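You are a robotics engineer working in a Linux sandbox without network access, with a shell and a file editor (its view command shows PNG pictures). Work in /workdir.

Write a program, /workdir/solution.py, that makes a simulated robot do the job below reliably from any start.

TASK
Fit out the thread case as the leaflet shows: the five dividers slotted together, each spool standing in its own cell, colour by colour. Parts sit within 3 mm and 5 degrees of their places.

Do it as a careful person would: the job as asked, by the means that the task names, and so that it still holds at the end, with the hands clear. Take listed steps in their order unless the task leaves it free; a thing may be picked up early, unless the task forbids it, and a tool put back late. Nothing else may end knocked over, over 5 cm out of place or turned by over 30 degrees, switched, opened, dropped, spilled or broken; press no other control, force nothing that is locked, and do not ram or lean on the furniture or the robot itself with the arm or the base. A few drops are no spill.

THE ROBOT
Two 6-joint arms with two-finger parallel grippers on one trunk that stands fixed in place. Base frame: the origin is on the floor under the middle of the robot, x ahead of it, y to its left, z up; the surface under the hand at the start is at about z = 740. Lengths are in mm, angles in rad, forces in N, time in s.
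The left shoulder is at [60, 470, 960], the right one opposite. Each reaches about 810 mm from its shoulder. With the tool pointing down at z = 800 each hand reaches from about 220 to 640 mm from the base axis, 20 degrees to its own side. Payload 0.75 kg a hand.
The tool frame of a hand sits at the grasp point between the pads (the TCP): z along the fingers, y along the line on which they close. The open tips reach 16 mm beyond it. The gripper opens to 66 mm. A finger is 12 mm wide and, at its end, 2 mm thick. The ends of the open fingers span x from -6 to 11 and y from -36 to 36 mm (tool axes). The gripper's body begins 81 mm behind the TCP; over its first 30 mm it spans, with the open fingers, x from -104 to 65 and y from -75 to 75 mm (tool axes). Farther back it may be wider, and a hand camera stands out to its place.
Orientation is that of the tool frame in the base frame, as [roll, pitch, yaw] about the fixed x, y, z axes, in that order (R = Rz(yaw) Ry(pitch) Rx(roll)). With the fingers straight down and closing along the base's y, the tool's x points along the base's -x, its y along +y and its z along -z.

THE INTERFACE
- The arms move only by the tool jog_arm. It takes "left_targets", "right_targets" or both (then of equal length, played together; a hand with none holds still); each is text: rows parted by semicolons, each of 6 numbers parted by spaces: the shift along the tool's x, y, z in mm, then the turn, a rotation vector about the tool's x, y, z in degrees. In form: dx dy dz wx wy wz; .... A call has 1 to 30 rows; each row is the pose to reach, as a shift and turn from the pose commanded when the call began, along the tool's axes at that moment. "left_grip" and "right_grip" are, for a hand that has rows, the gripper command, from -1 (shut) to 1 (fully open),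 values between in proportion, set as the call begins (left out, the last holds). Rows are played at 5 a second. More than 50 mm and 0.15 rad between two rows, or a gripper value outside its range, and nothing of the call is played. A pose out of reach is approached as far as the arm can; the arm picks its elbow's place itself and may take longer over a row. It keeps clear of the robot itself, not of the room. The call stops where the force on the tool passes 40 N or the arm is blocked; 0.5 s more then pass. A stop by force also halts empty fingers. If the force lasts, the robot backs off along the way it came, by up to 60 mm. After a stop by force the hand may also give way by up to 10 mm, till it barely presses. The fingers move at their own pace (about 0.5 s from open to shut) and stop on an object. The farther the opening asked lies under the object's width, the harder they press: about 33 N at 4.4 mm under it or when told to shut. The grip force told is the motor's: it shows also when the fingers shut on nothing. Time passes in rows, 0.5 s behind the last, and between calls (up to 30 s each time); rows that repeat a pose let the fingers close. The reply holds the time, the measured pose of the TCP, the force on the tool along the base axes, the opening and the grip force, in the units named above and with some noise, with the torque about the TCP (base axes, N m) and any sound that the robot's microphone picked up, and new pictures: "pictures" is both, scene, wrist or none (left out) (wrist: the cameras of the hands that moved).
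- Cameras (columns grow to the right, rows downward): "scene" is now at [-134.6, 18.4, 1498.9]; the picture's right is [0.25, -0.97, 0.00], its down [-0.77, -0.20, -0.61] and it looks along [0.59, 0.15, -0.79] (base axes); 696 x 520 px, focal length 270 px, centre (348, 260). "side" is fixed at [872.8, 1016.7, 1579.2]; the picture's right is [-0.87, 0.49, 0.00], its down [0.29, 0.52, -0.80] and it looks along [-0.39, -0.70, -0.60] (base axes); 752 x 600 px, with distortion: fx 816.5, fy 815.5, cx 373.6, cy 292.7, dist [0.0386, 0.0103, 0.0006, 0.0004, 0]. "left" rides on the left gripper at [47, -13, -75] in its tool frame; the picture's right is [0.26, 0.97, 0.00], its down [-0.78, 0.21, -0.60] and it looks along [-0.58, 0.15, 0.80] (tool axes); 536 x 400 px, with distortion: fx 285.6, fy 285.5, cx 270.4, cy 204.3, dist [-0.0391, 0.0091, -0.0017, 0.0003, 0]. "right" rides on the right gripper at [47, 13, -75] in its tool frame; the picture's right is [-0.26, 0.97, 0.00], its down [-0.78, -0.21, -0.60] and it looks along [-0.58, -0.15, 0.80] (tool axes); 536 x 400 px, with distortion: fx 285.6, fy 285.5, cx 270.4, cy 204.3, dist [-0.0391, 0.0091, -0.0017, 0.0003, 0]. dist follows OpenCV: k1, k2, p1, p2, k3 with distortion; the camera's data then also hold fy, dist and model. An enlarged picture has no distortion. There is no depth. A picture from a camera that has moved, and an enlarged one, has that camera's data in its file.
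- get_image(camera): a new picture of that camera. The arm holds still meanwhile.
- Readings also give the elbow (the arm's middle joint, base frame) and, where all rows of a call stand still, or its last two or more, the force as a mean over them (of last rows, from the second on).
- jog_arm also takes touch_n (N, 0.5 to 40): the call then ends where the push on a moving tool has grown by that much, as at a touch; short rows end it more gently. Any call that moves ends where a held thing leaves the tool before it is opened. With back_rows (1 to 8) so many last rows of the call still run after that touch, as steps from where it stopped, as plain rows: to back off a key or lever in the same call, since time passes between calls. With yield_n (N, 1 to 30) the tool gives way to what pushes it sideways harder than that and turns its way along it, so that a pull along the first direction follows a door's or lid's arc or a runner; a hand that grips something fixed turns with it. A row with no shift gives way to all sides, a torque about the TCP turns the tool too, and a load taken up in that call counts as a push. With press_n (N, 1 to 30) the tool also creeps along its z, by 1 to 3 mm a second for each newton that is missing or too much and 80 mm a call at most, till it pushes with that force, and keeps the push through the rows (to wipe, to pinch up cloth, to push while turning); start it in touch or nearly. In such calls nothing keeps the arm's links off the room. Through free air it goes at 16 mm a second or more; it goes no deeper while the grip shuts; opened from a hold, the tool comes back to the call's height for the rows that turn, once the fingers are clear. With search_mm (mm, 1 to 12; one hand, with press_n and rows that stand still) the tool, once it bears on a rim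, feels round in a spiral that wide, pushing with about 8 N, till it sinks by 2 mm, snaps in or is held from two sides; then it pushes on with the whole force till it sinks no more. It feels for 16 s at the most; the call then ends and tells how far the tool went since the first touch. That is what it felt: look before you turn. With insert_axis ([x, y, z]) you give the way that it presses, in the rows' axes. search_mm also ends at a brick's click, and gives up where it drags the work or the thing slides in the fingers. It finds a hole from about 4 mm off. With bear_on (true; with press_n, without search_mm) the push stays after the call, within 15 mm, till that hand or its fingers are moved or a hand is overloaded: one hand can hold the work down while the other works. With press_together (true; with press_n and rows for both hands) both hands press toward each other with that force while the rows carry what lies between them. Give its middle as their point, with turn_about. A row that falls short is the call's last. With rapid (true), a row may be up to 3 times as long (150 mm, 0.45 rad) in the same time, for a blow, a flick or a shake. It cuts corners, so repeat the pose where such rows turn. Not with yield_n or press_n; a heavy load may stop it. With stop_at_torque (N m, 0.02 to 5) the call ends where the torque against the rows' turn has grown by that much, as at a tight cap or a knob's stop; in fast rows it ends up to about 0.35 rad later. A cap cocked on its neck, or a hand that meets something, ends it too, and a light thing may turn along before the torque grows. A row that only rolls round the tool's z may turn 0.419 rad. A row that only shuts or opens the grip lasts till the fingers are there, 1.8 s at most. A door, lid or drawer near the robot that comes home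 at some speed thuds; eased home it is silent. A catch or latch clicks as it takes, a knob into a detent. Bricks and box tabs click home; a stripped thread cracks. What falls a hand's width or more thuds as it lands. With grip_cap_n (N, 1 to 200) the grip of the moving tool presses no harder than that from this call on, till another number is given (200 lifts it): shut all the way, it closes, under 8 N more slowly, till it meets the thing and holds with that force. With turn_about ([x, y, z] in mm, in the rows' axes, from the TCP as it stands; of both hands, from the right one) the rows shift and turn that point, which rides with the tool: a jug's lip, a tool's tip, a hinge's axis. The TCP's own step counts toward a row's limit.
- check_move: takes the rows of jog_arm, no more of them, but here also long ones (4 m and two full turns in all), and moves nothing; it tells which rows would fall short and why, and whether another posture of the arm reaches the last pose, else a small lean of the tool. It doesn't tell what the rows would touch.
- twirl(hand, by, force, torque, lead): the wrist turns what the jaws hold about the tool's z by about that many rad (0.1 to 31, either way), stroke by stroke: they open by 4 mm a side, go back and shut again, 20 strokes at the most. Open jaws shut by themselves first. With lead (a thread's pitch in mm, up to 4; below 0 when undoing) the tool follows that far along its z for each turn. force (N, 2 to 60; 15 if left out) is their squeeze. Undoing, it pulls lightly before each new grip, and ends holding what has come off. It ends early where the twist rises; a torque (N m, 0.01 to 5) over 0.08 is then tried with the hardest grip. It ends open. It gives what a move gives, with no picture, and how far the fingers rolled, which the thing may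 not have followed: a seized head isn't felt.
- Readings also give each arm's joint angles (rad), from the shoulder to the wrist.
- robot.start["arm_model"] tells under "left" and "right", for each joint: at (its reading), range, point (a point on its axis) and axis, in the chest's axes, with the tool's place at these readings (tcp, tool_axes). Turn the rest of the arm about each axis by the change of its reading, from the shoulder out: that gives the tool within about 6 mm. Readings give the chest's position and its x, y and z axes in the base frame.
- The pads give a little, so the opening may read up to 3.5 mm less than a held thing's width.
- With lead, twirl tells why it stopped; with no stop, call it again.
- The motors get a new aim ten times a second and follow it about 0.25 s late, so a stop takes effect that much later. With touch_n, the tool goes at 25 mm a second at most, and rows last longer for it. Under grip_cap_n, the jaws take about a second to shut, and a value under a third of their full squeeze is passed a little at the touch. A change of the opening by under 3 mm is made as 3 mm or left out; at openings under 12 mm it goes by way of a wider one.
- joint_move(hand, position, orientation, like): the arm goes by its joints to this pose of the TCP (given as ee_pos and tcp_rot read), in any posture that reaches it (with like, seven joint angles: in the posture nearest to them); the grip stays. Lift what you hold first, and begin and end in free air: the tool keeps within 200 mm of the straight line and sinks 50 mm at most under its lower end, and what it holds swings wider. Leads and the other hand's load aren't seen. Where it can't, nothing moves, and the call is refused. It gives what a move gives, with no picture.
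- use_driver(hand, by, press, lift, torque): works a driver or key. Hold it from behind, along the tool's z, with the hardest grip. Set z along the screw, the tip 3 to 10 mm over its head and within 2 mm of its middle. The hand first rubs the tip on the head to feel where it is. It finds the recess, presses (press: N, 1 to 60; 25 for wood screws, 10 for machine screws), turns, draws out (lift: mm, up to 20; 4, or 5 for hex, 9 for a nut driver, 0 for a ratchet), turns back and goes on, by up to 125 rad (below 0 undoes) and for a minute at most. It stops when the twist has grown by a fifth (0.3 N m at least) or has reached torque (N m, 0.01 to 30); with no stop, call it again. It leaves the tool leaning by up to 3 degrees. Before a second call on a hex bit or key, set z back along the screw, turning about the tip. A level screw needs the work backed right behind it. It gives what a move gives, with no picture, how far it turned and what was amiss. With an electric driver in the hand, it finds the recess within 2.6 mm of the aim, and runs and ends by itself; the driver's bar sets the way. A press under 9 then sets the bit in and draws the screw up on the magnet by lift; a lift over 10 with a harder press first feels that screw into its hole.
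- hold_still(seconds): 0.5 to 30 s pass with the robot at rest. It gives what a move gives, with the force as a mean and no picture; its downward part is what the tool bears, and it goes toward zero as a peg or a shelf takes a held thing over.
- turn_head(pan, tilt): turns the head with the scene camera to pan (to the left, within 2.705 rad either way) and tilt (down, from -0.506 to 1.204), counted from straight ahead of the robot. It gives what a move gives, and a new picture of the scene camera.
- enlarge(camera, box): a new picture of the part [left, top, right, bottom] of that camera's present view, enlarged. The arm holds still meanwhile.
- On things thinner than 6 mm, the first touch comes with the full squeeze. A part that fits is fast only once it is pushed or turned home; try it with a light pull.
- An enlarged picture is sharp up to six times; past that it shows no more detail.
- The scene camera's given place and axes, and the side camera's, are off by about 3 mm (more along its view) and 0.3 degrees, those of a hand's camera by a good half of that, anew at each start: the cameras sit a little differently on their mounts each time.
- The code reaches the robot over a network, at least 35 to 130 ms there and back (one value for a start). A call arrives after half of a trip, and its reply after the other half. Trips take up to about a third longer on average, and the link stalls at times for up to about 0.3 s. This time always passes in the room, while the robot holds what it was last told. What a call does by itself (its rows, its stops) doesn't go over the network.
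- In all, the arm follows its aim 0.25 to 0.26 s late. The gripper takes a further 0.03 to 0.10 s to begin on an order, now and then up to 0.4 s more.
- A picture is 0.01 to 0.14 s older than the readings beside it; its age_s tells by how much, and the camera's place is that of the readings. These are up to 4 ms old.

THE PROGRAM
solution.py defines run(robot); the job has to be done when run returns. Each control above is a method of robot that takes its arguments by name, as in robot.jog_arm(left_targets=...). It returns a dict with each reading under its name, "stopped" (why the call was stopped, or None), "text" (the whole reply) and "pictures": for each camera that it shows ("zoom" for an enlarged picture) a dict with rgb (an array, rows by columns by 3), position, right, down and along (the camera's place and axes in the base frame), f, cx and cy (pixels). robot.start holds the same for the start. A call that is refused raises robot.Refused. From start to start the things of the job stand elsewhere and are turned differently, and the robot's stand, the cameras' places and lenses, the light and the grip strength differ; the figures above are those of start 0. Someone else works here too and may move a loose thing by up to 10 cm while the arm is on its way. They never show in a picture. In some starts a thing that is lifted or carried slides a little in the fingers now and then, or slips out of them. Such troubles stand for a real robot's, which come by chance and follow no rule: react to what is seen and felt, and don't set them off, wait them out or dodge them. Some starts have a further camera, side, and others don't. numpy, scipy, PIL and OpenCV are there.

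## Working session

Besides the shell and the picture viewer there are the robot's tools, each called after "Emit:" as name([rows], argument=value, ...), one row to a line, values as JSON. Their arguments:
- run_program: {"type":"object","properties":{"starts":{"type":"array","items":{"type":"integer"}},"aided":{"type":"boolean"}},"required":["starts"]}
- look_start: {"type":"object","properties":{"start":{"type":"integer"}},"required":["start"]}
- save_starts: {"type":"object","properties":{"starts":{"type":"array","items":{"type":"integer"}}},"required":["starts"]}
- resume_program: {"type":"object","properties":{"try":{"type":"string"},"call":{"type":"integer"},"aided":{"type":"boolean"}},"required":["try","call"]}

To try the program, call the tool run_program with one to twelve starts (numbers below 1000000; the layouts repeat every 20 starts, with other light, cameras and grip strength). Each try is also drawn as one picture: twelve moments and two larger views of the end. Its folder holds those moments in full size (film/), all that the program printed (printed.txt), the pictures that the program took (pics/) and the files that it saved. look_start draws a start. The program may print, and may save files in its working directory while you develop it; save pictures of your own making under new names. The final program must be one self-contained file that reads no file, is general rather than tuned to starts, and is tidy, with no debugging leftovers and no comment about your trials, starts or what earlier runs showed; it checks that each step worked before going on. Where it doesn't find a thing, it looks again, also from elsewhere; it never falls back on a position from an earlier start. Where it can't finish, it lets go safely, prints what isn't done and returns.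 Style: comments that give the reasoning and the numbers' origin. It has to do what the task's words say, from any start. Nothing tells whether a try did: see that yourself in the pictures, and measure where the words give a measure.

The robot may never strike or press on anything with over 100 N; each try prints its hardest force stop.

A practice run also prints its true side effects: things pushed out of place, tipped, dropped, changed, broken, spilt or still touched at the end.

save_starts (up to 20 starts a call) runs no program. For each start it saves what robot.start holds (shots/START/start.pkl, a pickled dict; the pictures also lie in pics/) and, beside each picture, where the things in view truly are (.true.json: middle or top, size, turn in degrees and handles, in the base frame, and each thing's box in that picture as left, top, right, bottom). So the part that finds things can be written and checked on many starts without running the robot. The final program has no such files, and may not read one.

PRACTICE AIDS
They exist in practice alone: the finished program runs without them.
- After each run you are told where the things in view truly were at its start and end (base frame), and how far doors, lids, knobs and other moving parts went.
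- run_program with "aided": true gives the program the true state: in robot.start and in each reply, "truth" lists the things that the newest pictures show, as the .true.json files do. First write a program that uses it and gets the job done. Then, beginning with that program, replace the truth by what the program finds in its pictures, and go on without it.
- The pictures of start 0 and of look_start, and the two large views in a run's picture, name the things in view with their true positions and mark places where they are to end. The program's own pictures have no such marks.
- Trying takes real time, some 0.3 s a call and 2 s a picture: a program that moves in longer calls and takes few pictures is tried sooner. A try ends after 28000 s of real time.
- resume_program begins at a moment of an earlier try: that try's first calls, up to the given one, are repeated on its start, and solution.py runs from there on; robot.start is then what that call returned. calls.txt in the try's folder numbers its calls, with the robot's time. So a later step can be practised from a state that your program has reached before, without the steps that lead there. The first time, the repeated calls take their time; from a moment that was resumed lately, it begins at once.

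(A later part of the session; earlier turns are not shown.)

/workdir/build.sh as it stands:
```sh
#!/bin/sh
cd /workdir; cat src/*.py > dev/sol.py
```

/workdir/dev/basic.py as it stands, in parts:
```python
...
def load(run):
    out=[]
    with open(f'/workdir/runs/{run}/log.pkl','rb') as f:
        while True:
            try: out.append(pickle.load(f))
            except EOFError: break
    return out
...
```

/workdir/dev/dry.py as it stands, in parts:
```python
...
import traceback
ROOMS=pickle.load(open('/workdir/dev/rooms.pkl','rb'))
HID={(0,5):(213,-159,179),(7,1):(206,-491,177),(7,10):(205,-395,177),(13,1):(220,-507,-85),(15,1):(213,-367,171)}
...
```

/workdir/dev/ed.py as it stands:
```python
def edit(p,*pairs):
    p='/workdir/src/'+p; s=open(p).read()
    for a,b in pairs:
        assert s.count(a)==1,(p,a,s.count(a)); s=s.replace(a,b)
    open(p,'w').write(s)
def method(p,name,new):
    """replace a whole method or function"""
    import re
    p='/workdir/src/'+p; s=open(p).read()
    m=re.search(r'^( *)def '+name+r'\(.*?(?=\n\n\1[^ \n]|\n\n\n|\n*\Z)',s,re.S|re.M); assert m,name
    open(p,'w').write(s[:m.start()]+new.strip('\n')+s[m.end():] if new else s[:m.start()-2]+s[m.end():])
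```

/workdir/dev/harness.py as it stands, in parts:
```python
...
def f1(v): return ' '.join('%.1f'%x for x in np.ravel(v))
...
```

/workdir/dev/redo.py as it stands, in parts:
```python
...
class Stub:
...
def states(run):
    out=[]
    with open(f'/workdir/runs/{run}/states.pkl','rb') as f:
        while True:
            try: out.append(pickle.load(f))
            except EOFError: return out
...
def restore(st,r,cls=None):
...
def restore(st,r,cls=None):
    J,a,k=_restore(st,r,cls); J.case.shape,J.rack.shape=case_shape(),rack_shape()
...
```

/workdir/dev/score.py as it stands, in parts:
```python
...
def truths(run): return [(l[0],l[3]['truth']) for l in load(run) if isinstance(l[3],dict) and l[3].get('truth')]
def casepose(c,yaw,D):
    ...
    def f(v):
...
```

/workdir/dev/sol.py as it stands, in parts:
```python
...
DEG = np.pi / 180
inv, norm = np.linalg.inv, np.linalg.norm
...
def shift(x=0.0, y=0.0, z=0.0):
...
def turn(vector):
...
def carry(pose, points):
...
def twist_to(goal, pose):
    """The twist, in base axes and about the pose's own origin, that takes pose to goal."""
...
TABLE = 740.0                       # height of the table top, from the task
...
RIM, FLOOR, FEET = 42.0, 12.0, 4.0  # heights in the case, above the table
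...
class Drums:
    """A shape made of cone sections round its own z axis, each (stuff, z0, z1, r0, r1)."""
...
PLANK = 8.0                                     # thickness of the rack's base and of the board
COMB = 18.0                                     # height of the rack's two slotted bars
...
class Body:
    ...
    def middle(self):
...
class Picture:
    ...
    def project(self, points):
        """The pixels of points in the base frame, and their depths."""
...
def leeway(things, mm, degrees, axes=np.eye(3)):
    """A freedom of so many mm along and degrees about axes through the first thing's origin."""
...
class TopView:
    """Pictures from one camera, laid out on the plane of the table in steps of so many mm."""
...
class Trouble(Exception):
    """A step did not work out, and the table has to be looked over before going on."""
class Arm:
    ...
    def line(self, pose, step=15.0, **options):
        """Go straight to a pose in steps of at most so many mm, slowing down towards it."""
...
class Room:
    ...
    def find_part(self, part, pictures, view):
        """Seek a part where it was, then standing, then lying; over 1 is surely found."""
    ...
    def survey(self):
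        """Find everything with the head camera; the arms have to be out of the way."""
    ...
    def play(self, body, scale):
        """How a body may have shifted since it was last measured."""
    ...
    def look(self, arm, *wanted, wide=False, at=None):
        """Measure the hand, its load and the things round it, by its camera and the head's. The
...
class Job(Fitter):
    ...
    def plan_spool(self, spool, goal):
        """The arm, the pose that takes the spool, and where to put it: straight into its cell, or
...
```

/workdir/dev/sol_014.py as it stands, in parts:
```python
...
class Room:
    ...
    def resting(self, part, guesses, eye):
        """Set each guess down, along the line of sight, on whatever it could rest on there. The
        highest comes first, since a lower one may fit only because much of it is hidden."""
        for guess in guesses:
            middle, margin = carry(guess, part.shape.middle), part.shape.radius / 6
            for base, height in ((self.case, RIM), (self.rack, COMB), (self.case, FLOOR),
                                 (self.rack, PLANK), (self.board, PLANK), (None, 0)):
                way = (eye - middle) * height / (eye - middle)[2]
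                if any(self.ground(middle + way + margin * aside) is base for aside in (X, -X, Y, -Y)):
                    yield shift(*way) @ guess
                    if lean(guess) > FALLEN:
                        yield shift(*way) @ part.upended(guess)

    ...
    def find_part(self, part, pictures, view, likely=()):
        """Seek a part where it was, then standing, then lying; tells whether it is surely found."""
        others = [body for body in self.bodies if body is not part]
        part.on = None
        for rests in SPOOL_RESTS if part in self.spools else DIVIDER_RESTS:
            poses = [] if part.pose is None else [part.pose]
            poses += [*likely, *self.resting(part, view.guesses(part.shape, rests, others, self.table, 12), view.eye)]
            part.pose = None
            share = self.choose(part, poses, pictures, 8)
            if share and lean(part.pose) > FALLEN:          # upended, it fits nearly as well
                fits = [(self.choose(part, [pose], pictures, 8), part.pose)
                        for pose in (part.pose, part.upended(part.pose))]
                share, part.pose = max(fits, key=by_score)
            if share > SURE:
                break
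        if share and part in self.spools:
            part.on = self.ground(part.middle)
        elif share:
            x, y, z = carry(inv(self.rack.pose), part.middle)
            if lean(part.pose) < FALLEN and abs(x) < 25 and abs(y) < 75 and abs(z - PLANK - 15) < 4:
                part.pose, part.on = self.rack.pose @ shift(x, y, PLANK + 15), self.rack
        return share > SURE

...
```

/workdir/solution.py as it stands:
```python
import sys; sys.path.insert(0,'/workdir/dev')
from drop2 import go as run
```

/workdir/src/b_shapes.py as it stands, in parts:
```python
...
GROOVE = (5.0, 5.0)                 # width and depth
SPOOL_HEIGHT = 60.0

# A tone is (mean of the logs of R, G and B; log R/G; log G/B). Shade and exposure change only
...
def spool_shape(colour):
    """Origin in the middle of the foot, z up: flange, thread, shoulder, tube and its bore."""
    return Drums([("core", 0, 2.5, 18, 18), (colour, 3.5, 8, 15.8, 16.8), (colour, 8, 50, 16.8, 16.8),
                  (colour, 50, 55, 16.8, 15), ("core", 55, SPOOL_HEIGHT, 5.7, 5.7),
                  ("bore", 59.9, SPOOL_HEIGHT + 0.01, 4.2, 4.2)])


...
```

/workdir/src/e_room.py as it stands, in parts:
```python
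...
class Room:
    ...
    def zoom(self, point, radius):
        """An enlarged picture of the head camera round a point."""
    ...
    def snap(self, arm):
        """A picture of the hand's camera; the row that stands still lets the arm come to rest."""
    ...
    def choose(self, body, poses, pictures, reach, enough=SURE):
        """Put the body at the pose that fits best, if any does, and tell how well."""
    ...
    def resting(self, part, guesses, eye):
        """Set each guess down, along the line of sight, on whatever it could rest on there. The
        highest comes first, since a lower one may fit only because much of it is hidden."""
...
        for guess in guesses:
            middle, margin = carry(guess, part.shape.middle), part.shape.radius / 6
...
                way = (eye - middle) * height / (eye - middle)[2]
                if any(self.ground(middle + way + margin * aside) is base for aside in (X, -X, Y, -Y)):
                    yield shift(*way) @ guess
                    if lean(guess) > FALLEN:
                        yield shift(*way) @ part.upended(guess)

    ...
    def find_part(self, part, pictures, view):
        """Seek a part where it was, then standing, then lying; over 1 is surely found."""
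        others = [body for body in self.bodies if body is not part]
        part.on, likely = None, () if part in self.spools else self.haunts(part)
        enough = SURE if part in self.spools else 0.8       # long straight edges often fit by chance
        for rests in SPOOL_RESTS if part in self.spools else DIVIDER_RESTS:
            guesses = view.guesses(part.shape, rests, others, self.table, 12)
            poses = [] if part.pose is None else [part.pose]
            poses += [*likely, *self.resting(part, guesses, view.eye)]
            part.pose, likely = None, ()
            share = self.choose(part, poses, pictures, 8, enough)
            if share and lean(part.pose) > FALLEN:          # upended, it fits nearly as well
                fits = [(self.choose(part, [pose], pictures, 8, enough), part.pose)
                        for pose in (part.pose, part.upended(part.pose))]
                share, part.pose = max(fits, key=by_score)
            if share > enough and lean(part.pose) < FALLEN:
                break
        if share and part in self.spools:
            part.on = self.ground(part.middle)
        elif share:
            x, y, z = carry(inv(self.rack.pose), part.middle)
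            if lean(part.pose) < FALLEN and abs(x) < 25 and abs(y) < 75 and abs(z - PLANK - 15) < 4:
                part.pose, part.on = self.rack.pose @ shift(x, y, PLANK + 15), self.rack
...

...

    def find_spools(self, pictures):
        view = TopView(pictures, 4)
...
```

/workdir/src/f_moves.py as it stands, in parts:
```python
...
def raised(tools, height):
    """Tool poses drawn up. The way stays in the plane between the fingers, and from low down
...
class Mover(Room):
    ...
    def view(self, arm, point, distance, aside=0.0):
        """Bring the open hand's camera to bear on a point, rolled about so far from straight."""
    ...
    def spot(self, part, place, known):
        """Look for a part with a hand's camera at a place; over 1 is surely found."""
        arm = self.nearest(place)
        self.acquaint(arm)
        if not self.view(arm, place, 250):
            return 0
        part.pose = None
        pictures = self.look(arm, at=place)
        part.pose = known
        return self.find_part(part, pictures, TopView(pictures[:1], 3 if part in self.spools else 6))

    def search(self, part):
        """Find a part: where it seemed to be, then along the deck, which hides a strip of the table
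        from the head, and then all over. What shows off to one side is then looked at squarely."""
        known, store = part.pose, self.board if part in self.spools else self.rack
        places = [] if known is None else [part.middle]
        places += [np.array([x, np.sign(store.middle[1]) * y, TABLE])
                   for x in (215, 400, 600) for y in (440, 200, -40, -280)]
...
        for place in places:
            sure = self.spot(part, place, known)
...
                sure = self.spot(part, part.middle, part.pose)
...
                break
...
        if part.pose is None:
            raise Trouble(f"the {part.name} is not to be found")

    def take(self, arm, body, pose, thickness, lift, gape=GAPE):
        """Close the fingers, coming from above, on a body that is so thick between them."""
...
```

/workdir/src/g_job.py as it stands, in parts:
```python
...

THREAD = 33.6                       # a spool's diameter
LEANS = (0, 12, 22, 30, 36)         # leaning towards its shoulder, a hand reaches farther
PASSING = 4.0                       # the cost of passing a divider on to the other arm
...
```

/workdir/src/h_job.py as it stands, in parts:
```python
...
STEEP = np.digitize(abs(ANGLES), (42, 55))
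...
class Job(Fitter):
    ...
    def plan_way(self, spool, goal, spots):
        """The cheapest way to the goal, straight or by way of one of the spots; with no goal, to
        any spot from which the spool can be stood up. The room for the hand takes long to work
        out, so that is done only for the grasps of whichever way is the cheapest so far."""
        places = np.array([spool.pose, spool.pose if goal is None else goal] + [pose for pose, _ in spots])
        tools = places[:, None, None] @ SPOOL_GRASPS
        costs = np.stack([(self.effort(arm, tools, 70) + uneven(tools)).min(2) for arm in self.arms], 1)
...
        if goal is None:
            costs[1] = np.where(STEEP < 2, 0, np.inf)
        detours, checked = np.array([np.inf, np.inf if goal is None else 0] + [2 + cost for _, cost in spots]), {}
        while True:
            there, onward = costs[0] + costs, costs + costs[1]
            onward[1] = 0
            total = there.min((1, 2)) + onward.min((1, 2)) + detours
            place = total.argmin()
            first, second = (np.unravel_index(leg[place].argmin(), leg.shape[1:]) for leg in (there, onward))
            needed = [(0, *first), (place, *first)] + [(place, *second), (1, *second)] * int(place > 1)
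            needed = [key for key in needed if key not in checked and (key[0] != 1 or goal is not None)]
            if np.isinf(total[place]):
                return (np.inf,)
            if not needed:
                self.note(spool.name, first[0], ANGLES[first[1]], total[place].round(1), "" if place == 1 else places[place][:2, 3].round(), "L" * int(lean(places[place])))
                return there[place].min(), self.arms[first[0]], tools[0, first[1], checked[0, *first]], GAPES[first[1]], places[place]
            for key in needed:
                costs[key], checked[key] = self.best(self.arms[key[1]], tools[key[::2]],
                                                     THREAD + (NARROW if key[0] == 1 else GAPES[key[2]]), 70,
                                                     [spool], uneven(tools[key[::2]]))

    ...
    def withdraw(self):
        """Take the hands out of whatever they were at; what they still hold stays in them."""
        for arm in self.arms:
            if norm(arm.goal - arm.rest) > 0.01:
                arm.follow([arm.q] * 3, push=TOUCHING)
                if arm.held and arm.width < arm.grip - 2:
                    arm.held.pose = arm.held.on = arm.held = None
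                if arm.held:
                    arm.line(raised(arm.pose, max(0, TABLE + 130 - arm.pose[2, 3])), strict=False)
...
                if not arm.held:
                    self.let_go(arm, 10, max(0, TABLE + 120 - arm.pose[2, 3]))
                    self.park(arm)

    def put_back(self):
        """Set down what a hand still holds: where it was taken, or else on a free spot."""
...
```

```bash
cd /workdir; cat > /tmp/e1.py <<'EOF'
import sys; sys.path.insert(0,'/workdir/dev')
from ed import *
edit('e_room.py',('''            for base, height in ((self.case, RIM), (self.rack, COMB), (self.case, FLOOR),
                                 (self.rack, PLANK), (self.board, PLANK), (None, 0)):
''','''            for base, height in levels:
'''),('''        for guess in guesses:
            middle, margin''','''        levels = [(self.case, height) for height in (FLOOR + 50, RIM, FLOOR)]   # 50: on spools
        levels += [(self.rack, COMB), (self.rack, PLANK), (self.board, PLANK), (None, 0)]
        for guess in guesses:
            middle, margin'''),
('''then standing, then lying; tells whether it is surely found."""''','''then standing, then lying; over 1 is surely found."""'''),
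('''        return share > enough

''','''        return share / enough

    def find_load(self, arm):
        """Find a part in the hand anew; it may have swung round between the pads."""
        pictures = [self.snap(arm), self.zoom(arm.held.middle, 180)]
        swings = [turn(Y * angle * DEG) for angle in sorted(range(-90, 91, 10), key=abs)]
        share = self.choose(arm.held, arm.pose @ swings @ arm.hold, pictures, 8)
        arm.hold = inv(arm.pose) @ arm.held.pose
        return share > 0

'''))
method('f_moves.py','search','''
    def search(self, part):
        """Find a part: where it seemed to be, then along the deck, which hides a strip of the table
        from the head, and then all over. What shows off to one side is then looked at squarely."""
        known, store = part.pose, self.board if part in self.spools else self.rack
        places = [] if known is None else [part.middle]
        places += [np.array([x, np.sign(store.middle[1]) * y, TABLE])
                   for x in (215, 400, 600) for y in (440, 200, -40, -280)]
        best = (0, None, None)
        for place in places:
            sure = self.spot(part, place, known)
            if sure and norm((part.middle - place)[:2]) > 60:
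                sure = self.spot(part, part.middle, part.pose)
            best = max(best, (sure, part.pose, part.on), key=by_score)
            if sure > 1:
                break
        _, part.pose, part.on = best
        if part.pose is None:
            raise Trouble(f"the {part.name} is not to be found")
''')
edit('f_moves.py',('''at a place; tells whether it is surely found."""''','''at a place; over 1 is surely found."""'''),
('''        if not self.view(arm, place, 250):
            return False''','''        if not self.view(arm, place, 250):
            return 0'''))
edit('h_job.py',('''                    arm.line(raised(arm.pose, max(0, TABLE + 130 - arm.pose[2, 3])), strict=False)
                else:
''','''                    arm.line(raised(arm.pose, max(0, TABLE + 130 - arm.pose[2, 3])), strict=False)
                    if not self.find_load(arm):
                        self.put_back()
                if not arm.held:
'''),('''        if goal is None:
            costs[1]''','''        # Taken by its top, a lying spool would hang on the pads' grip alone and might swing down.
        costs = np.where((places[:, 2, 2, None, None] < 0.5) & (STEEP == 0), np.inf, costs)
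        if goal is None:
            costs[1]'''))
EOF
python3 /tmp/e1.py; ./build.sh; cd dev; cat t_search.py; cat > t_load.py <<'EOF'
from redo import *
from harness import f1
run=sys.argv[1]; r=Stub(run); n=0
for s in states(run):
    if s[1]!='look': continue
    J,a,k=restore(s,r); arm=a[0]
    if not arm.held: continue
    n+=1
    if (len(sys.argv)>2 and str(s[0]+2) not in sys.argv) or (len(sys.argv)==2 and n%5): continue
    h=arm.hold; t=time.time(); ok=J.find_load(arm); d=twist_to(arm.hold,h)
    print(s[0]+2,arm.held.name,ok,f1(carry(arm.hold,arm.held.shape.middle)-carry(h,arm.held.shape.middle)),'|',f1(d[3:]/DEG),'%.1fs'%(time.time()-t))
EOF
python3 t_load.py 018_start217 790 798 806 814;  python3 t_load.py 018_start217
```

```text
"""t_search.py run... : redo find_part for each recorded search view"""
from redo import *
for run in sys.argv[1:]:
    r=Stub(run); S=states(run)
    for i,st in enumerate(S):
        if st[1]!='search': continue
        J0,a0,_=restore(st,r); name=a0[0].name; known=a0[0].pose
        if 'spool' not in name: continue
        out=[]
        for s in S[i+1:]:
            if s[1]!='look': break
            J,a,k=restore(s,r)
            if 'at' not in k:
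                if out: break
                continue
            part=[b for b in J.spools if b.name==name][0]
            pics=J.look(*a,**k); part.pose=known
            J.find_part(part,pics,TopView(pics[:1],3))
            if part.pose is None: out.append('-'); continue
            v=J.test(part,pics,2); f=FITS[-1]
            out.append('[%d] %.0f,%.0f %s %.2f w%d h%d'%(s[0]+2,*part.middle[:2],'L%d'%(heading(part.pose[:3,2])/DEG) if lean(part.pose)>.3 else 'U',v,f.support(None,pics[0])[1],f.support(None,pics[1])[1]))
        print(run[4:],name[:6],' | '.join(out),flush=True)
790 grey spool True 12.4 -0.0 10.1 | 0.2 65.2 0.1 0.9s
798 grey spool True 12.4 -0.0 9.8 | 0.1 65.0 0.1 0.9s
806 grey spool True 13.8 -0.2 8.9 | -0.2 60.3 -0.1 0.9s
814 grey spool True 12.5 0.0 9.3 | 0.2 64.7 0.1 0.9s
54 long divider True 0.3 -0.0 0.1 | -0.0 0.4 -0.1 0.0s
84 long divider True 0.1 -0.0 0.2 | 0.1 -0.0 0.1 0.1s
103 long divider True 0.2 -0.0 -0.1 | 0.1 -0.2 0.1 0.1s
134 short divider True -0.4 -0.0 -1.1 | -0.0 -0.0 -0.1 0.1s
154 short divider True 0.0 -0.1 -0.2 | -0.1 -0.1 -0.2 0.1s
189 short divider True -0.3 -0.0 0.0 | 0.0 0.0 -0.0 0.0s
219 short divider True -0.2 -0.0 0.1 | 0.1 -0.0 -0.1 0.0s
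235 short divider True -0.1 -0.0 -0.2 | 0.0 -0.1 -0.0 0.1s
314 red spool True -0.0 0.0 -0.1 | 0.0 -0.2 -0.0 0.1s
357 orange spool True -0.9 -0.0 0.7 | -0.0 -1.0 0.0 0.6s
405 green spool True 0.2 0.1 -0.6 | 0.1 -0.4 0.0 0.0s
445 green spool True -0.2 0.0 0.2 | 0.0 -0.1 -0.0 0.1s
502 blue spool True 0.2 0.1 -0.6 | 0.2 -0.5 -0.0 0.1s
541 purple spool True 0.9 0.3 -1.3 | 0.4 -2.5 -0.1 0.1s
576 pink spool True 0.0 0.0 -0.1 | 0.1 -0.4 -0.0 0.6s
637 brown spool True -0.1 0.0 -0.1 | 0.0 -0.5 -0.0 0.1s
717 grey spool True 1.5 -0.0 -1.5 | 0.0 0.7 -0.0 0.5s
806 grey spool True 13.8 -0.2 8.9 | -0.2 60.3 -0.1 0.8s
```

```bash
cd /workdir/dev; sed -n '/DROP brown/,$p' ../runs/018_start210/trace.txt | cut -c1-120 | head -12; cat > t_s1.py <<'EOF'
from redo import *
from harness import f1
run=sys.argv[1]; n0=int(sys.argv[2]); n1=int(sys.argv[3]); col=sys.argv[4]; r=Stub(run); S=states(run); known=None
for s in S:
    if not n0<=s[0]<=n1: continue
    J,a,k=restore(s,r); part=J.spools[COLOURS.index(col)]
    if s[1]=='survey': J.survey(); known=part.pose; print('survey',None if known is None else f1(part.middle))
    if s[1]=='look' and 'at' in k:
        pics=J.look(*a,**k); part.pose=known; v=J.find_part(part,pics,TopView(pics[:1],3)); print(s[0]+2,f1(k['at']),round(v,2),None if part.pose is None else f1(part.middle),flush=True)
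        if v>1:
            J.note=print
            try: J.plan_spool(part,J.case.pose@CELLS[COLOURS.index(col)])
            except Trouble as e: print(e)
EOF
python3 t_s1.py 018_start210 660 722 brown
```

```text
[661] !! While trying to stand the brown spool in its cell: DROP brown spool 0.62
[661] WITHDRAW t=928
[666] SURVEY t=939
[669]   missing [] lying ['brown spool']
[669] FIT_SPOOL t=939 brown spool 
[669] SEARCH t=939 brown spool
[673]   r6 w85/627 m0.3 
[678]   r6 w95/115 m0.7 
[681]   r6 w92/497 m0.4 
[686]   r6 w91/360 m0.1 
[689]   r7 w97/564 m0.6 
[693]   r6 w93/104 m0.5 
survey 386.3 -61.6 817.2
673 387.3 46.0 801.4 0.0 None
678 215.0 -440.0 740.0 0.0 None
681 215.0 -200.0 740.0 0.0 None
686 215.0 40.0 740.0 0.0 None
689 215.0 280.0 740.0 0.0 None
693 400.0 -440.0 740.0 0.0 None
696 400.0 -200.0 740.0 1.05 380.7 -59.0 824.5
brown spool 1 42 12.9 [330. 150.] 
701 400.0 40.0 740.0 1.48 384.5 -59.3 819.5
brown spool 1 -50 79.5 [ 390. -450.] 
brown spool 1 105 42.9 [ 489. -429.] L
the brown spool cannot be taken as it lies
704 400.0 280.0 740.0 0.0 None
708 600.0 -440.0 740.0 0.0 None
711 600.0 -200.0 740.0 0.0 None
716 600.0 40.0 740.0 0.0 None
719 387.9 46.3 800.6 1.5 384.5 -59.3 819.4
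brown spool 1 -50 80.2 [ 390. -450.] 
brown spool 1 105 44.5 [ 489. -429.] L
the brown spool cannot be taken as it lies
722 600.0 280.0 740.0 0.0 None
```

```bash
cd /workdir/dev; cat mcs.py; (timeout 570 python3 mcs.py 0 3 7 8 9 10 > o1 2>&1 &  timeout 570 python3 mcs.py 13 14 15 16 18 > o2 2>&1; wait); cat o1 o2 | cut -c1-300
```

```text
"""whole dry runs; prints only drags, costly spool plans and troubles. Seeds 1000*j+k (k<20): layout k with random arm errors."""
from mc import *
for k in map(int,sys.argv[1:]):
    if k%1000>=100: J=made(k)
    else:
        J=make(k%20,k%1000>=20); g=np.random.default_rng(k)
        for a in J.arms: a.errors=g.normal(size=30)*a.DOUBT*0.8*(k>=1000); a.update()
    c=J.case.pose; t=time.process_time(); msgs=[]; sol.print=lambda *a:a[0][0]=='W' and msgs.append(a[0][-50:])
    try: J.work()
    except Exception: msgs.append(traceback.format_exc()[-200:])
    hard=[o for o in J.out if o.split()[0] in COL and float(o.split()[3])>9 or o[:4] in('long','shor') and float(o.split()[2])>25]
    print(k,c[:2,3].round(),round(heading(c[:3,0])/DEG),'end',tw(J.case.pose,c)[[0,1,5]].round(),'moves',sum(o.split()[0] in COL for o in J.out),'|'.join(hard),set(msgs) or '',flush=True)
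0 [416.  70.] 38 end [0. 0. 0.] moves 19 blue 1 50 9.3 [270. -60.] 
3 [483.  58.] 59 end [-15.  -0.  -0.] moves 21 blue 1 50 17.2 [270. -60.] 
7 [ 423. -130.] -99 end [-13.   7.   0.] moves 16 orange 1 -50 9.1 [ 270. -570.] 
8 [483. -40.] 60 end [-13.   8.   9.] moves 15 orange 1 50 9.1 [ 540. -540.] 
9 [443. -23.] -15 end [-11.  11.   0.] moves 15 yellow 1 -50 10.2 [ 270. -120.] 
10 [383. -14.] -174 end [0. 0. 0.] moves 16 teal 1 50 9.3 [ 540. -480.]|blue 1 90 12.7 [ 459. -501.] L 
13 [344. -79.] -8 end [ 0. 15.  0.] moves 16  
14 [513. -50.] -179 end [-27.   7.   9.] moves 14  
15 [395. -57.] -174 end [-8. 13.  0.] moves 14  
16 [368. -10.] 31 end [ -9.  16. -12.] moves 13 black 1 50 9.7 [ 450. -240.] 
18 [455.  16.] -94 end [-23.  23.   0.] moves 17 yellow 1 50 9.9 [ 540. -450.] 
```

```bash
cd /workdir/dev; cat score.py; python3 - <<'EOF'
from basic import *
L=[l for l in load('018_start211') if isinstance(l[3],dict) and l[3].get('truth')]
print(L[-1][3]['truth'][0], L[-1][3]['truth'][7])
EOF
cat ../final.sh; awk 'length>100{print FILENAME":"FNR": "length}' ../src/*.py | wc -l
```

```text
"""score.py run... (aided runs): true errors of the parts at the end, against the program's own last estimates"""
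from redo import *
from scipy.optimize import least_squares
def truths(run): return [(l[0],l[3]['truth']) for l in load(run) if isinstance(l[3],dict) and l[3].get('truth')]
def casepose(c,yaw,D):
    P=lambda v:shift(v[0],v[1],TABLE)@turn(Z*v[2]*DEG); v0=np.r_[np.array(c[:2])+(turn(Z*yaw*DEG)[:2,1]*9),yaw]
    def f(v):
        r=[(carry(P(v),(0,-9,0))[:2]-c[:2])/.3,[(v[2]-yaw)/.3]]
        for d in D: r.append(np.clip(min((carry(P(v),s[:3,3])[:2]-d[:2] for s in SLOTS),key=norm),-2,2)/.45)
        return np.concatenate(r)
    return P(least_squares(f,v0).x)
if __name__=='__main__':
  for run in sys.argv[1:]:
    T=[t for n,t in truths(run) if len(t)==16][-1]; C=casepose(T[0]['centre'],T[0]['yaw'],[t['centre'] for t in T[1:6]])
    E=np.array([carry(inv(C@c),t['centre'])-Z*30 for t,c in zip(T[6:],CELLS)])
    J,_,_=restore(states(run)[-1],types.SimpleNamespace())
    M=np.array([(inv(J.case.pose@c)@s.pose)[:3,3] if s.pose is not None else np.full(3,np.nan) for s,c in zip(J.spools,CELLS)])
    f=lambda v:' '.join('%.1f'%x for x in v)
    print(run,'div z',[int(t['centre'][2])-767 for t in T[1:6]],'true',f(norm(E,axis=1)),'| est',f(norm(M,axis=1)),'| diff',f(norm(E-M[:10],axis=1)))
{'name': 'thread case', 'centre': [389.0, 41.0, 761.0], 'size': [228.0, 194.0, 42.0], 'yaw': -166.0, 'tilt': 0, 'foot_top_z': [740.0, 782.0], 'handles': [[367.0, 132.0, 764.0]]} {'name': 'cotton spool', 'centre': [428.0, -13.0, 782.0], 'size': [36.0, 36.0, 60.0], 'yaw': 175.0, 'tilt': 0, 'foot_top_z': [752.0, 812.0]}
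#!/bin/sh
# solution.py = the self-contained program (without the note hook)
cd /workdir; ./build.sh
python3 - <<'P'
import re
s=open('dev/sol.py').read()
s=re.sub(r'\n *self\.note\(.*','',s); s=s.replace('    def note(self, *words):\n        pass\n\n','')
assert 'note(' not in s
open('solution.py','w').write(s.rstrip('\n')+'\n')
P
python3 -c "import solution" && wc -l solution.py
70
```

```bash
cd /workdir/dev; cat > t_meas.py <<'EOF'
from score import *
import glob
EE=[];MM=[];M0=[];W=[]
for d in sorted(glob.glob('/workdir/runs/01[48]_*')):
    run=d.split('/')[-1]; S=states(run)
    J,_,_=restore(S[-1],types.SimpleNamespace())
    if any(s.slot is None for s in J.spools): continue
    T=[t for n,t in truths(run) if len(t)==16][-1]; C=casepose(T[0]['centre'],T[0]['yaw'],[t['centre'] for t in T[1:6]])
    E=np.array([carry(inv(C@c),t['centre'])-Z*30 for t,c in zip(T[6:],CELLS)])[:,:2]
    M=np.array([(inv(c)@s.slot)[:2,3] for s,c in zip(J.spools,CELLS)])
    J0,_,_=restore([s for s in S if s[1]=='fit_spool'][-1],types.SimpleNamespace())
    M0.append(np.array([(inv(c)@s.slot)[:2,3] if s.slot is not None else m for s,c,m in zip(J0.spools,CELLS,M)]))
    EE.append(E);MM.append(M);W.append((M[:10]-E)@C[:2,:2].T)
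E,M,M0,W=map(np.array,(EE,MM,M0,W)); r=lambda v:np.sqrt((v**2).mean()).round(2)
print(len(E),'true',r(E),'est',r(M),'first',r(M0),'diff',r(M[:,:10]-E),'diff first',r(M0[:,:10]-E),'diff mean',r((M0+M)[:,:10]/2-E),'first-last',r(M-M0))
print('bias world',W.mean((0,1)).round(2),'bias case',(M[:,:10]-E).mean((0,1)).round(2))
for v in (E,M,M0): print(np.percentile(norm(v,axis=2),(50,80,90,95,98,100)).round(2))
EOF
python3 t_meas.py; grep -c INSPECT ../runs/01[48]_*/trace.txt | cut -d: -f2 | tr '\n' ' '
```

```text
14 true 0.69 est 0.75 first 0.71 diff 0.65 diff first 0.6 diff mean 0.61 first-last 0.22
bias world [0.68 0.03] bias case [-0.06 -0.  ]
[0.8  1.19 1.45 1.63 2.08 2.51]
[0.87 1.29 1.57 1.84 2.08 2.2 ]
[0.87 1.24 1.52 1.74 2.04 2.2 ]
3 3 3 2 2 2 4 2 2 6 2 0 2 2 0 4 
```

```bash
cd /workdir/dev; cat > t_bias.py <<'EOF'
from score import *
import glob
def data():
    if os.path.exists('bias.pkl'): return pickle.load(open('bias.pkl','rb'))
    out=[]
    for d in sorted(glob.glob('/workdir/runs/01[48]_*')):
        run=d.split('/')[-1]; S=states(run); r=Stub(run)
        J,_,_=restore(S[-1],r)
        if any(s.slot is None for s in J.spools): continue
        T=[t for n,t in truths(run) if len(t)==16][-1]; C=casepose(T[0]['centre'],T[0]['yaw'],[t['centre'] for t in T[1:6]])
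        E=np.array([carry(inv(C@c),t['centre'])-Z*30 for t,c in zip(T[6:],CELLS)])[:,:2]
        for s in [s for s in S if s[1]=='look'][-2:]:
            J,a,k=restore(s,r); pics=J.look(*a,**k); J.robot=J.left.robot=J.right.robot=None
            out.append((run,J,[b for b in a[1:] if b in J.spools],pics,E))
    pickle.dump(out,open('bias.pkl','wb')); return out
def evaluate(shape=spool_shape,use=(0,1),dz=0,zfree=0):
    W=[];Zs=[];R=collections.defaultdict(list)
    for run,J,sp,pics,E in data():
        for s,c in zip(J.spools,COLOURS): s.shape=shape(c); s.pose=shift(z=dz)@s.pose
        parts=J.parts
        for _ in range(2):
            fr=[leeway([pics[0]],1,0.5)]+[leeway([b],(2,2,zfree),0) if b in J.spools else J.play(b,.4) for b in parts]
            fit=Fit([(pics[i],parts) for i in use],J.bodies,fr,3)
        for s in sp:
            i=J.spools.index(s); m=(inv(J.case.pose@CELLS[i])@s.pose)[:3,3]; Zs.append(m[2])
            if i<10: W.append(J.case.pose[:2,:2]@(m[:2]-E[i]))
    W=np.array(W); return 'bias %s sd %s z %.2f'%(W.mean(0).round(2),W.std(0).round(2),np.mean(Zs))
if __name__=='__main__':
    print('both',evaluate()); print('wrist',evaluate(use=(0,))); print('head',evaluate(use=(1,))); print('zfree',evaluate(zfree=2))
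EOF
timeout 570 python3 t_bias.py
```

```text
both bias [0.82 0.04] sd [0.5  0.43] z -0.00
wrist bias [ 0.41 -0.03] sd [0.58 0.53] z -0.00
head bias [1.05 0.08] sd [0.54 0.44] z -0.00
zfree bias [-0.09  0.07] sd [0.53 0.39] z 1.55
```

```bash
cd /workdir/dev; cat > t_b2.py <<'EOF'
from t_bias import *
def mk(z1=50,z2=55,r2=15,top=60,rt=5.7,rb=4.2,r=16.8):
    def f(colour):
        d=Drums([("core", 0, 2.5, 18, 18), (colour, 3.5, 8, 15.8, r), (colour, 8, z1, r, r),(colour, z1, z2, r, r2), ("core", z2, top, rt, rt),("bore", top-.1, top + 0.01, rb, rb)]); return d
    return f
if __name__=='__main__':
  for a in sys.argv[1:]:
    print(a,evaluate(eval('mk(%s)'%a),zfree=2),'|',evaluate(eval('mk(%s)'%a)),flush=True)
EOF
(timeout 570 python3 t_b2.py "top=61.5" "z1=52,z2=57" > o1 & timeout 570 python3 t_b2.py "z1=54,z2=56,r2=16" "r=16.3" > o2; wait; cat o1 o2); python3 - <<'EOF'
from t_bias import *
for f in glob.glob('/workdir/v/*.png'): os.remove(f)
run,J,sp,pics,E=data()[20]
fit=Fit([(p,J.parts) for p in pics],J.bodies,[leeway([pics[0]],1,0.5)],2)
ims=[]
for p in pics:
    s=sp[2]; (c,),(d,)=p.project(s.middle+20*Z); h=int(42*p.focal[0]/d); x,y=np.clip(c.astype(int)-h,0,p.size-2*h); k=560/(2*h)
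    im=cv2.resize(np.clip(p.rgb[y:y+2*h,x:x+2*h,::-1]*1.4,0,255).astype(np.uint8),(560,560),interpolation=cv2.INTER_CUBIC)
    for e in fit.edges:
        if e.picture is p and e.body in J.spools:
            for q,m in zip(p.project(carry(e.body.pose,e.local))[0],e.met): cv2.circle(im,tuple(np.round((q-(x,y)+.5)*k-.5).astype(int)),1,(0,255,0) if m else (0,0,255),-1)
    ims.append(im)
cv2.imwrite('/workdir/v/a.png',np.hstack(ims))
EOF
```

```text
top=61.5 bias [-0.08  0.07] sd [0.53 0.38] z 1.62 | bias [0.87 0.05] sd [0.51 0.43] z -0.00
z1=52,z2=57 bias [-0.11  0.06] sd [0.55 0.38] z -0.14 | bias [-0.2   0.06] sd [0.47 0.37] z -0.00
z1=54,z2=56,r2=16 bias [0.05 0.06] sd [0.49 0.38] z -0.51 | bias [-0.14  0.07] sd [0.55 0.38] z -0.00
r=16.3 bias [-0.28  0.12] sd [0.78 0.53] z 1.69 | bias [0.8  0.08] sd [0.55 0.55] z -0.00
```

View /workdir/v/a.png

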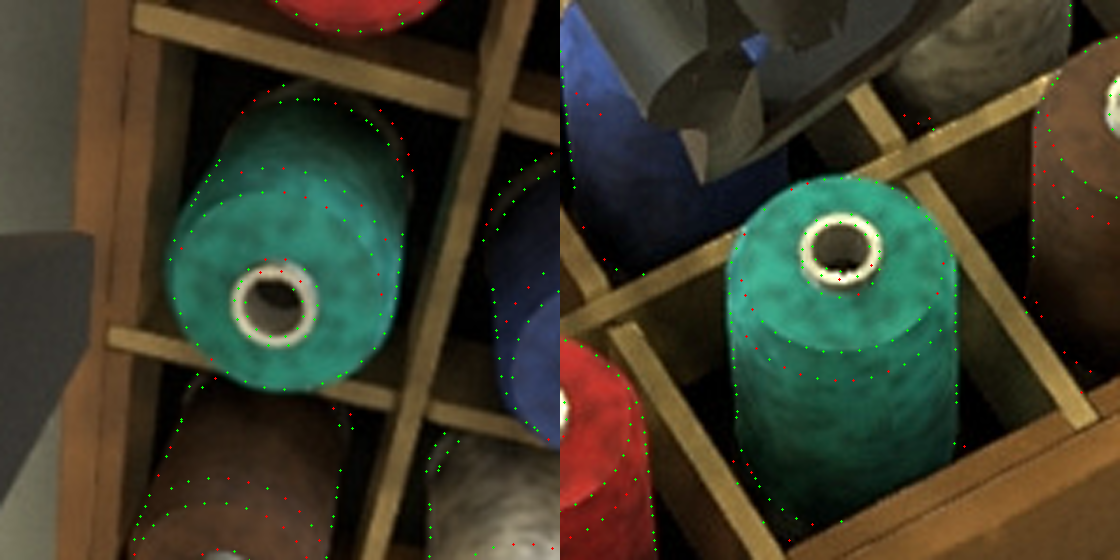

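```bash
cd /workdir/dev; (timeout 570 python3 t_b2.py "z1=52,z2=56.5" "z1=52,z2=56.7,rt=5.5,rb=4" > o1 & timeout 570 python3 t_b2.py "z1=51,z2=57,r2=14.7" "z1=52,z2=56.7,r=16.7" > o2; wait; cat o1 o2)
```

```text
z1=52,z2=56.5 bias [-0.1   0.06] sd [0.53 0.38] z 0.21 | bias [0.02 0.06] sd [0.46 0.38] z -0.00
z1=52,z2=56.7,rt=5.5,rb=4 bias [-0.13  0.06] sd [0.55 0.39] z 0.05 | bias [-0.1   0.06] sd [0.46 0.38] z -0.00
z1=51,z2=57,r2=14.7 bias [-0.25  0.05] sd [0.62 0.39] z 0.23 | bias [-0.14  0.04] sd [0.48 0.38] z -0.00
z1=52,z2=56.7,r=16.7 bias [-0.19  0.07] sd [0.59 0.39] z 0.18 | bias [-0.09  0.06] sd [0.46 0.38] z -0.00
```

```bash
cd /workdir; cat > /tmp/e1.py <<'EOF'
import sys; sys.path.insert(0,'/workdir/dev')
from ed import *
edit('b_shapes.py',('''    return Drums([("core", 0, 2.5, 18, 18), (colour, 3.5, 8, 15.8, 16.8), (colour, 8, 50, 16.8, 16.8),
                  (colour, 50, 55, 16.8, 15), ("core", 55, SPOOL_HEIGHT, 5.7, 5.7),
''','''    return Drums([("core", 0, 2.5, 18, 18), (colour, 3.5, 8, 15.8, THREAD / 2),
                  (colour, 8, 52, THREAD / 2, THREAD / 2), (colour, 52, 56.5, THREAD / 2, 15),
                  ("core", 56.5, SPOOL_HEIGHT, 5.7, 5.7),
'''),('SPOOL_HEIGHT = 60.0\n','SPOOL_HEIGHT, THREAD = 60.0, 33.6   # THREAD: the diameter of the winding\n'))
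edit('g_job.py',("THREAD = 33.6                       # a spool's diameter\n",''))
edit('h_job.py',('< 2.3:','< 2.2:'))
EOF
python3 /tmp/e1.py; cp -r src src_before_tidy; awk 'length>100{print FILENAME":"FNR": "$0}' src/[a-d]*.py
```

```text
src/a_head.py:1: """Fit out the thread case: slot in the five dividers, then stand the twelve spools in their cells."""
src/b_shapes.py:184:     return Boxes([box for s in (-1, 1) for box in (("beyond", s * a, s * 3000, -3000, 3000, -13, -12),
src/c_fit.py:118:         good = good[np.unique(((cell[:, 0] * 1000 + cell[:, 1]) * 4 + slant)[good], return_index=True)[1]]
src/c_fit.py:136:         peak = (mid >= left) & (mid > right) & (mid > 2 + 0.01 * rgb[:, 2:-2].sum(2)) & seen[:, :-4] & seen[:, 4:]
src/c_fit.py:139:         a, b = (tones(rgb[row, np.clip(at + 2 + np.c_[[2, 4]] * side, 0, 2 * half)]) for side in (-1, 1))
src/c_fit.py:144:         score = np.where(before == behind, 0.5, a_fits * b_fits / rivals) * (a_fits * b_fits) ** 0.25
src/c_fit.py:175:     return Freedom(things, things[0].pose[:3, 3], (np.kron(np.eye(2), axes) * spread)[:, spread > 0])
src/c_fit.py:218:             share = weight * np.exp(-0.5 * ((place - (slopes @ step)[:, None]) / blur[:, None]) ** 2)
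src/c_gfind.py:34:         like[np.isfinite(cast([DECK], self.eye, unit(self.points[:, 0] * (X + Z) - 12 * X - self.eye))[0])] = 0
src/c_gfind.py:54:         explained[floor] = np.clip(explained[floor] + 3 * likeness(self.tone[floor], STUFF["oak"]), 0.15, 1)
src/c_gfind.py:70:                 off = np.round((self.eye + sight * (TABLE - self.eye[2]) / sight[2] - site) / self.step)
src/d_arm.py:34:     return frame(tool, wrist + HAND * tool[:, 2]), axes, np.array([0 * Z] * 2 + [elbow] + [wrist] * 3)
src/d_arm.py:110:         self.shoulder = shift(*np.add(start["chest position"], start["arm_model"][side]["point"][1]))
src/d_arm.py:130:         if reply[self.side + "_joint angles"][5] < 0:       # the same pose, wrist bent the other way
src/d_arm.py:210:                 torque = np.cross(axes, tool[:3, 3] - points) @ self.push[:3] / 1000 + axes @ self.push[3:]
```

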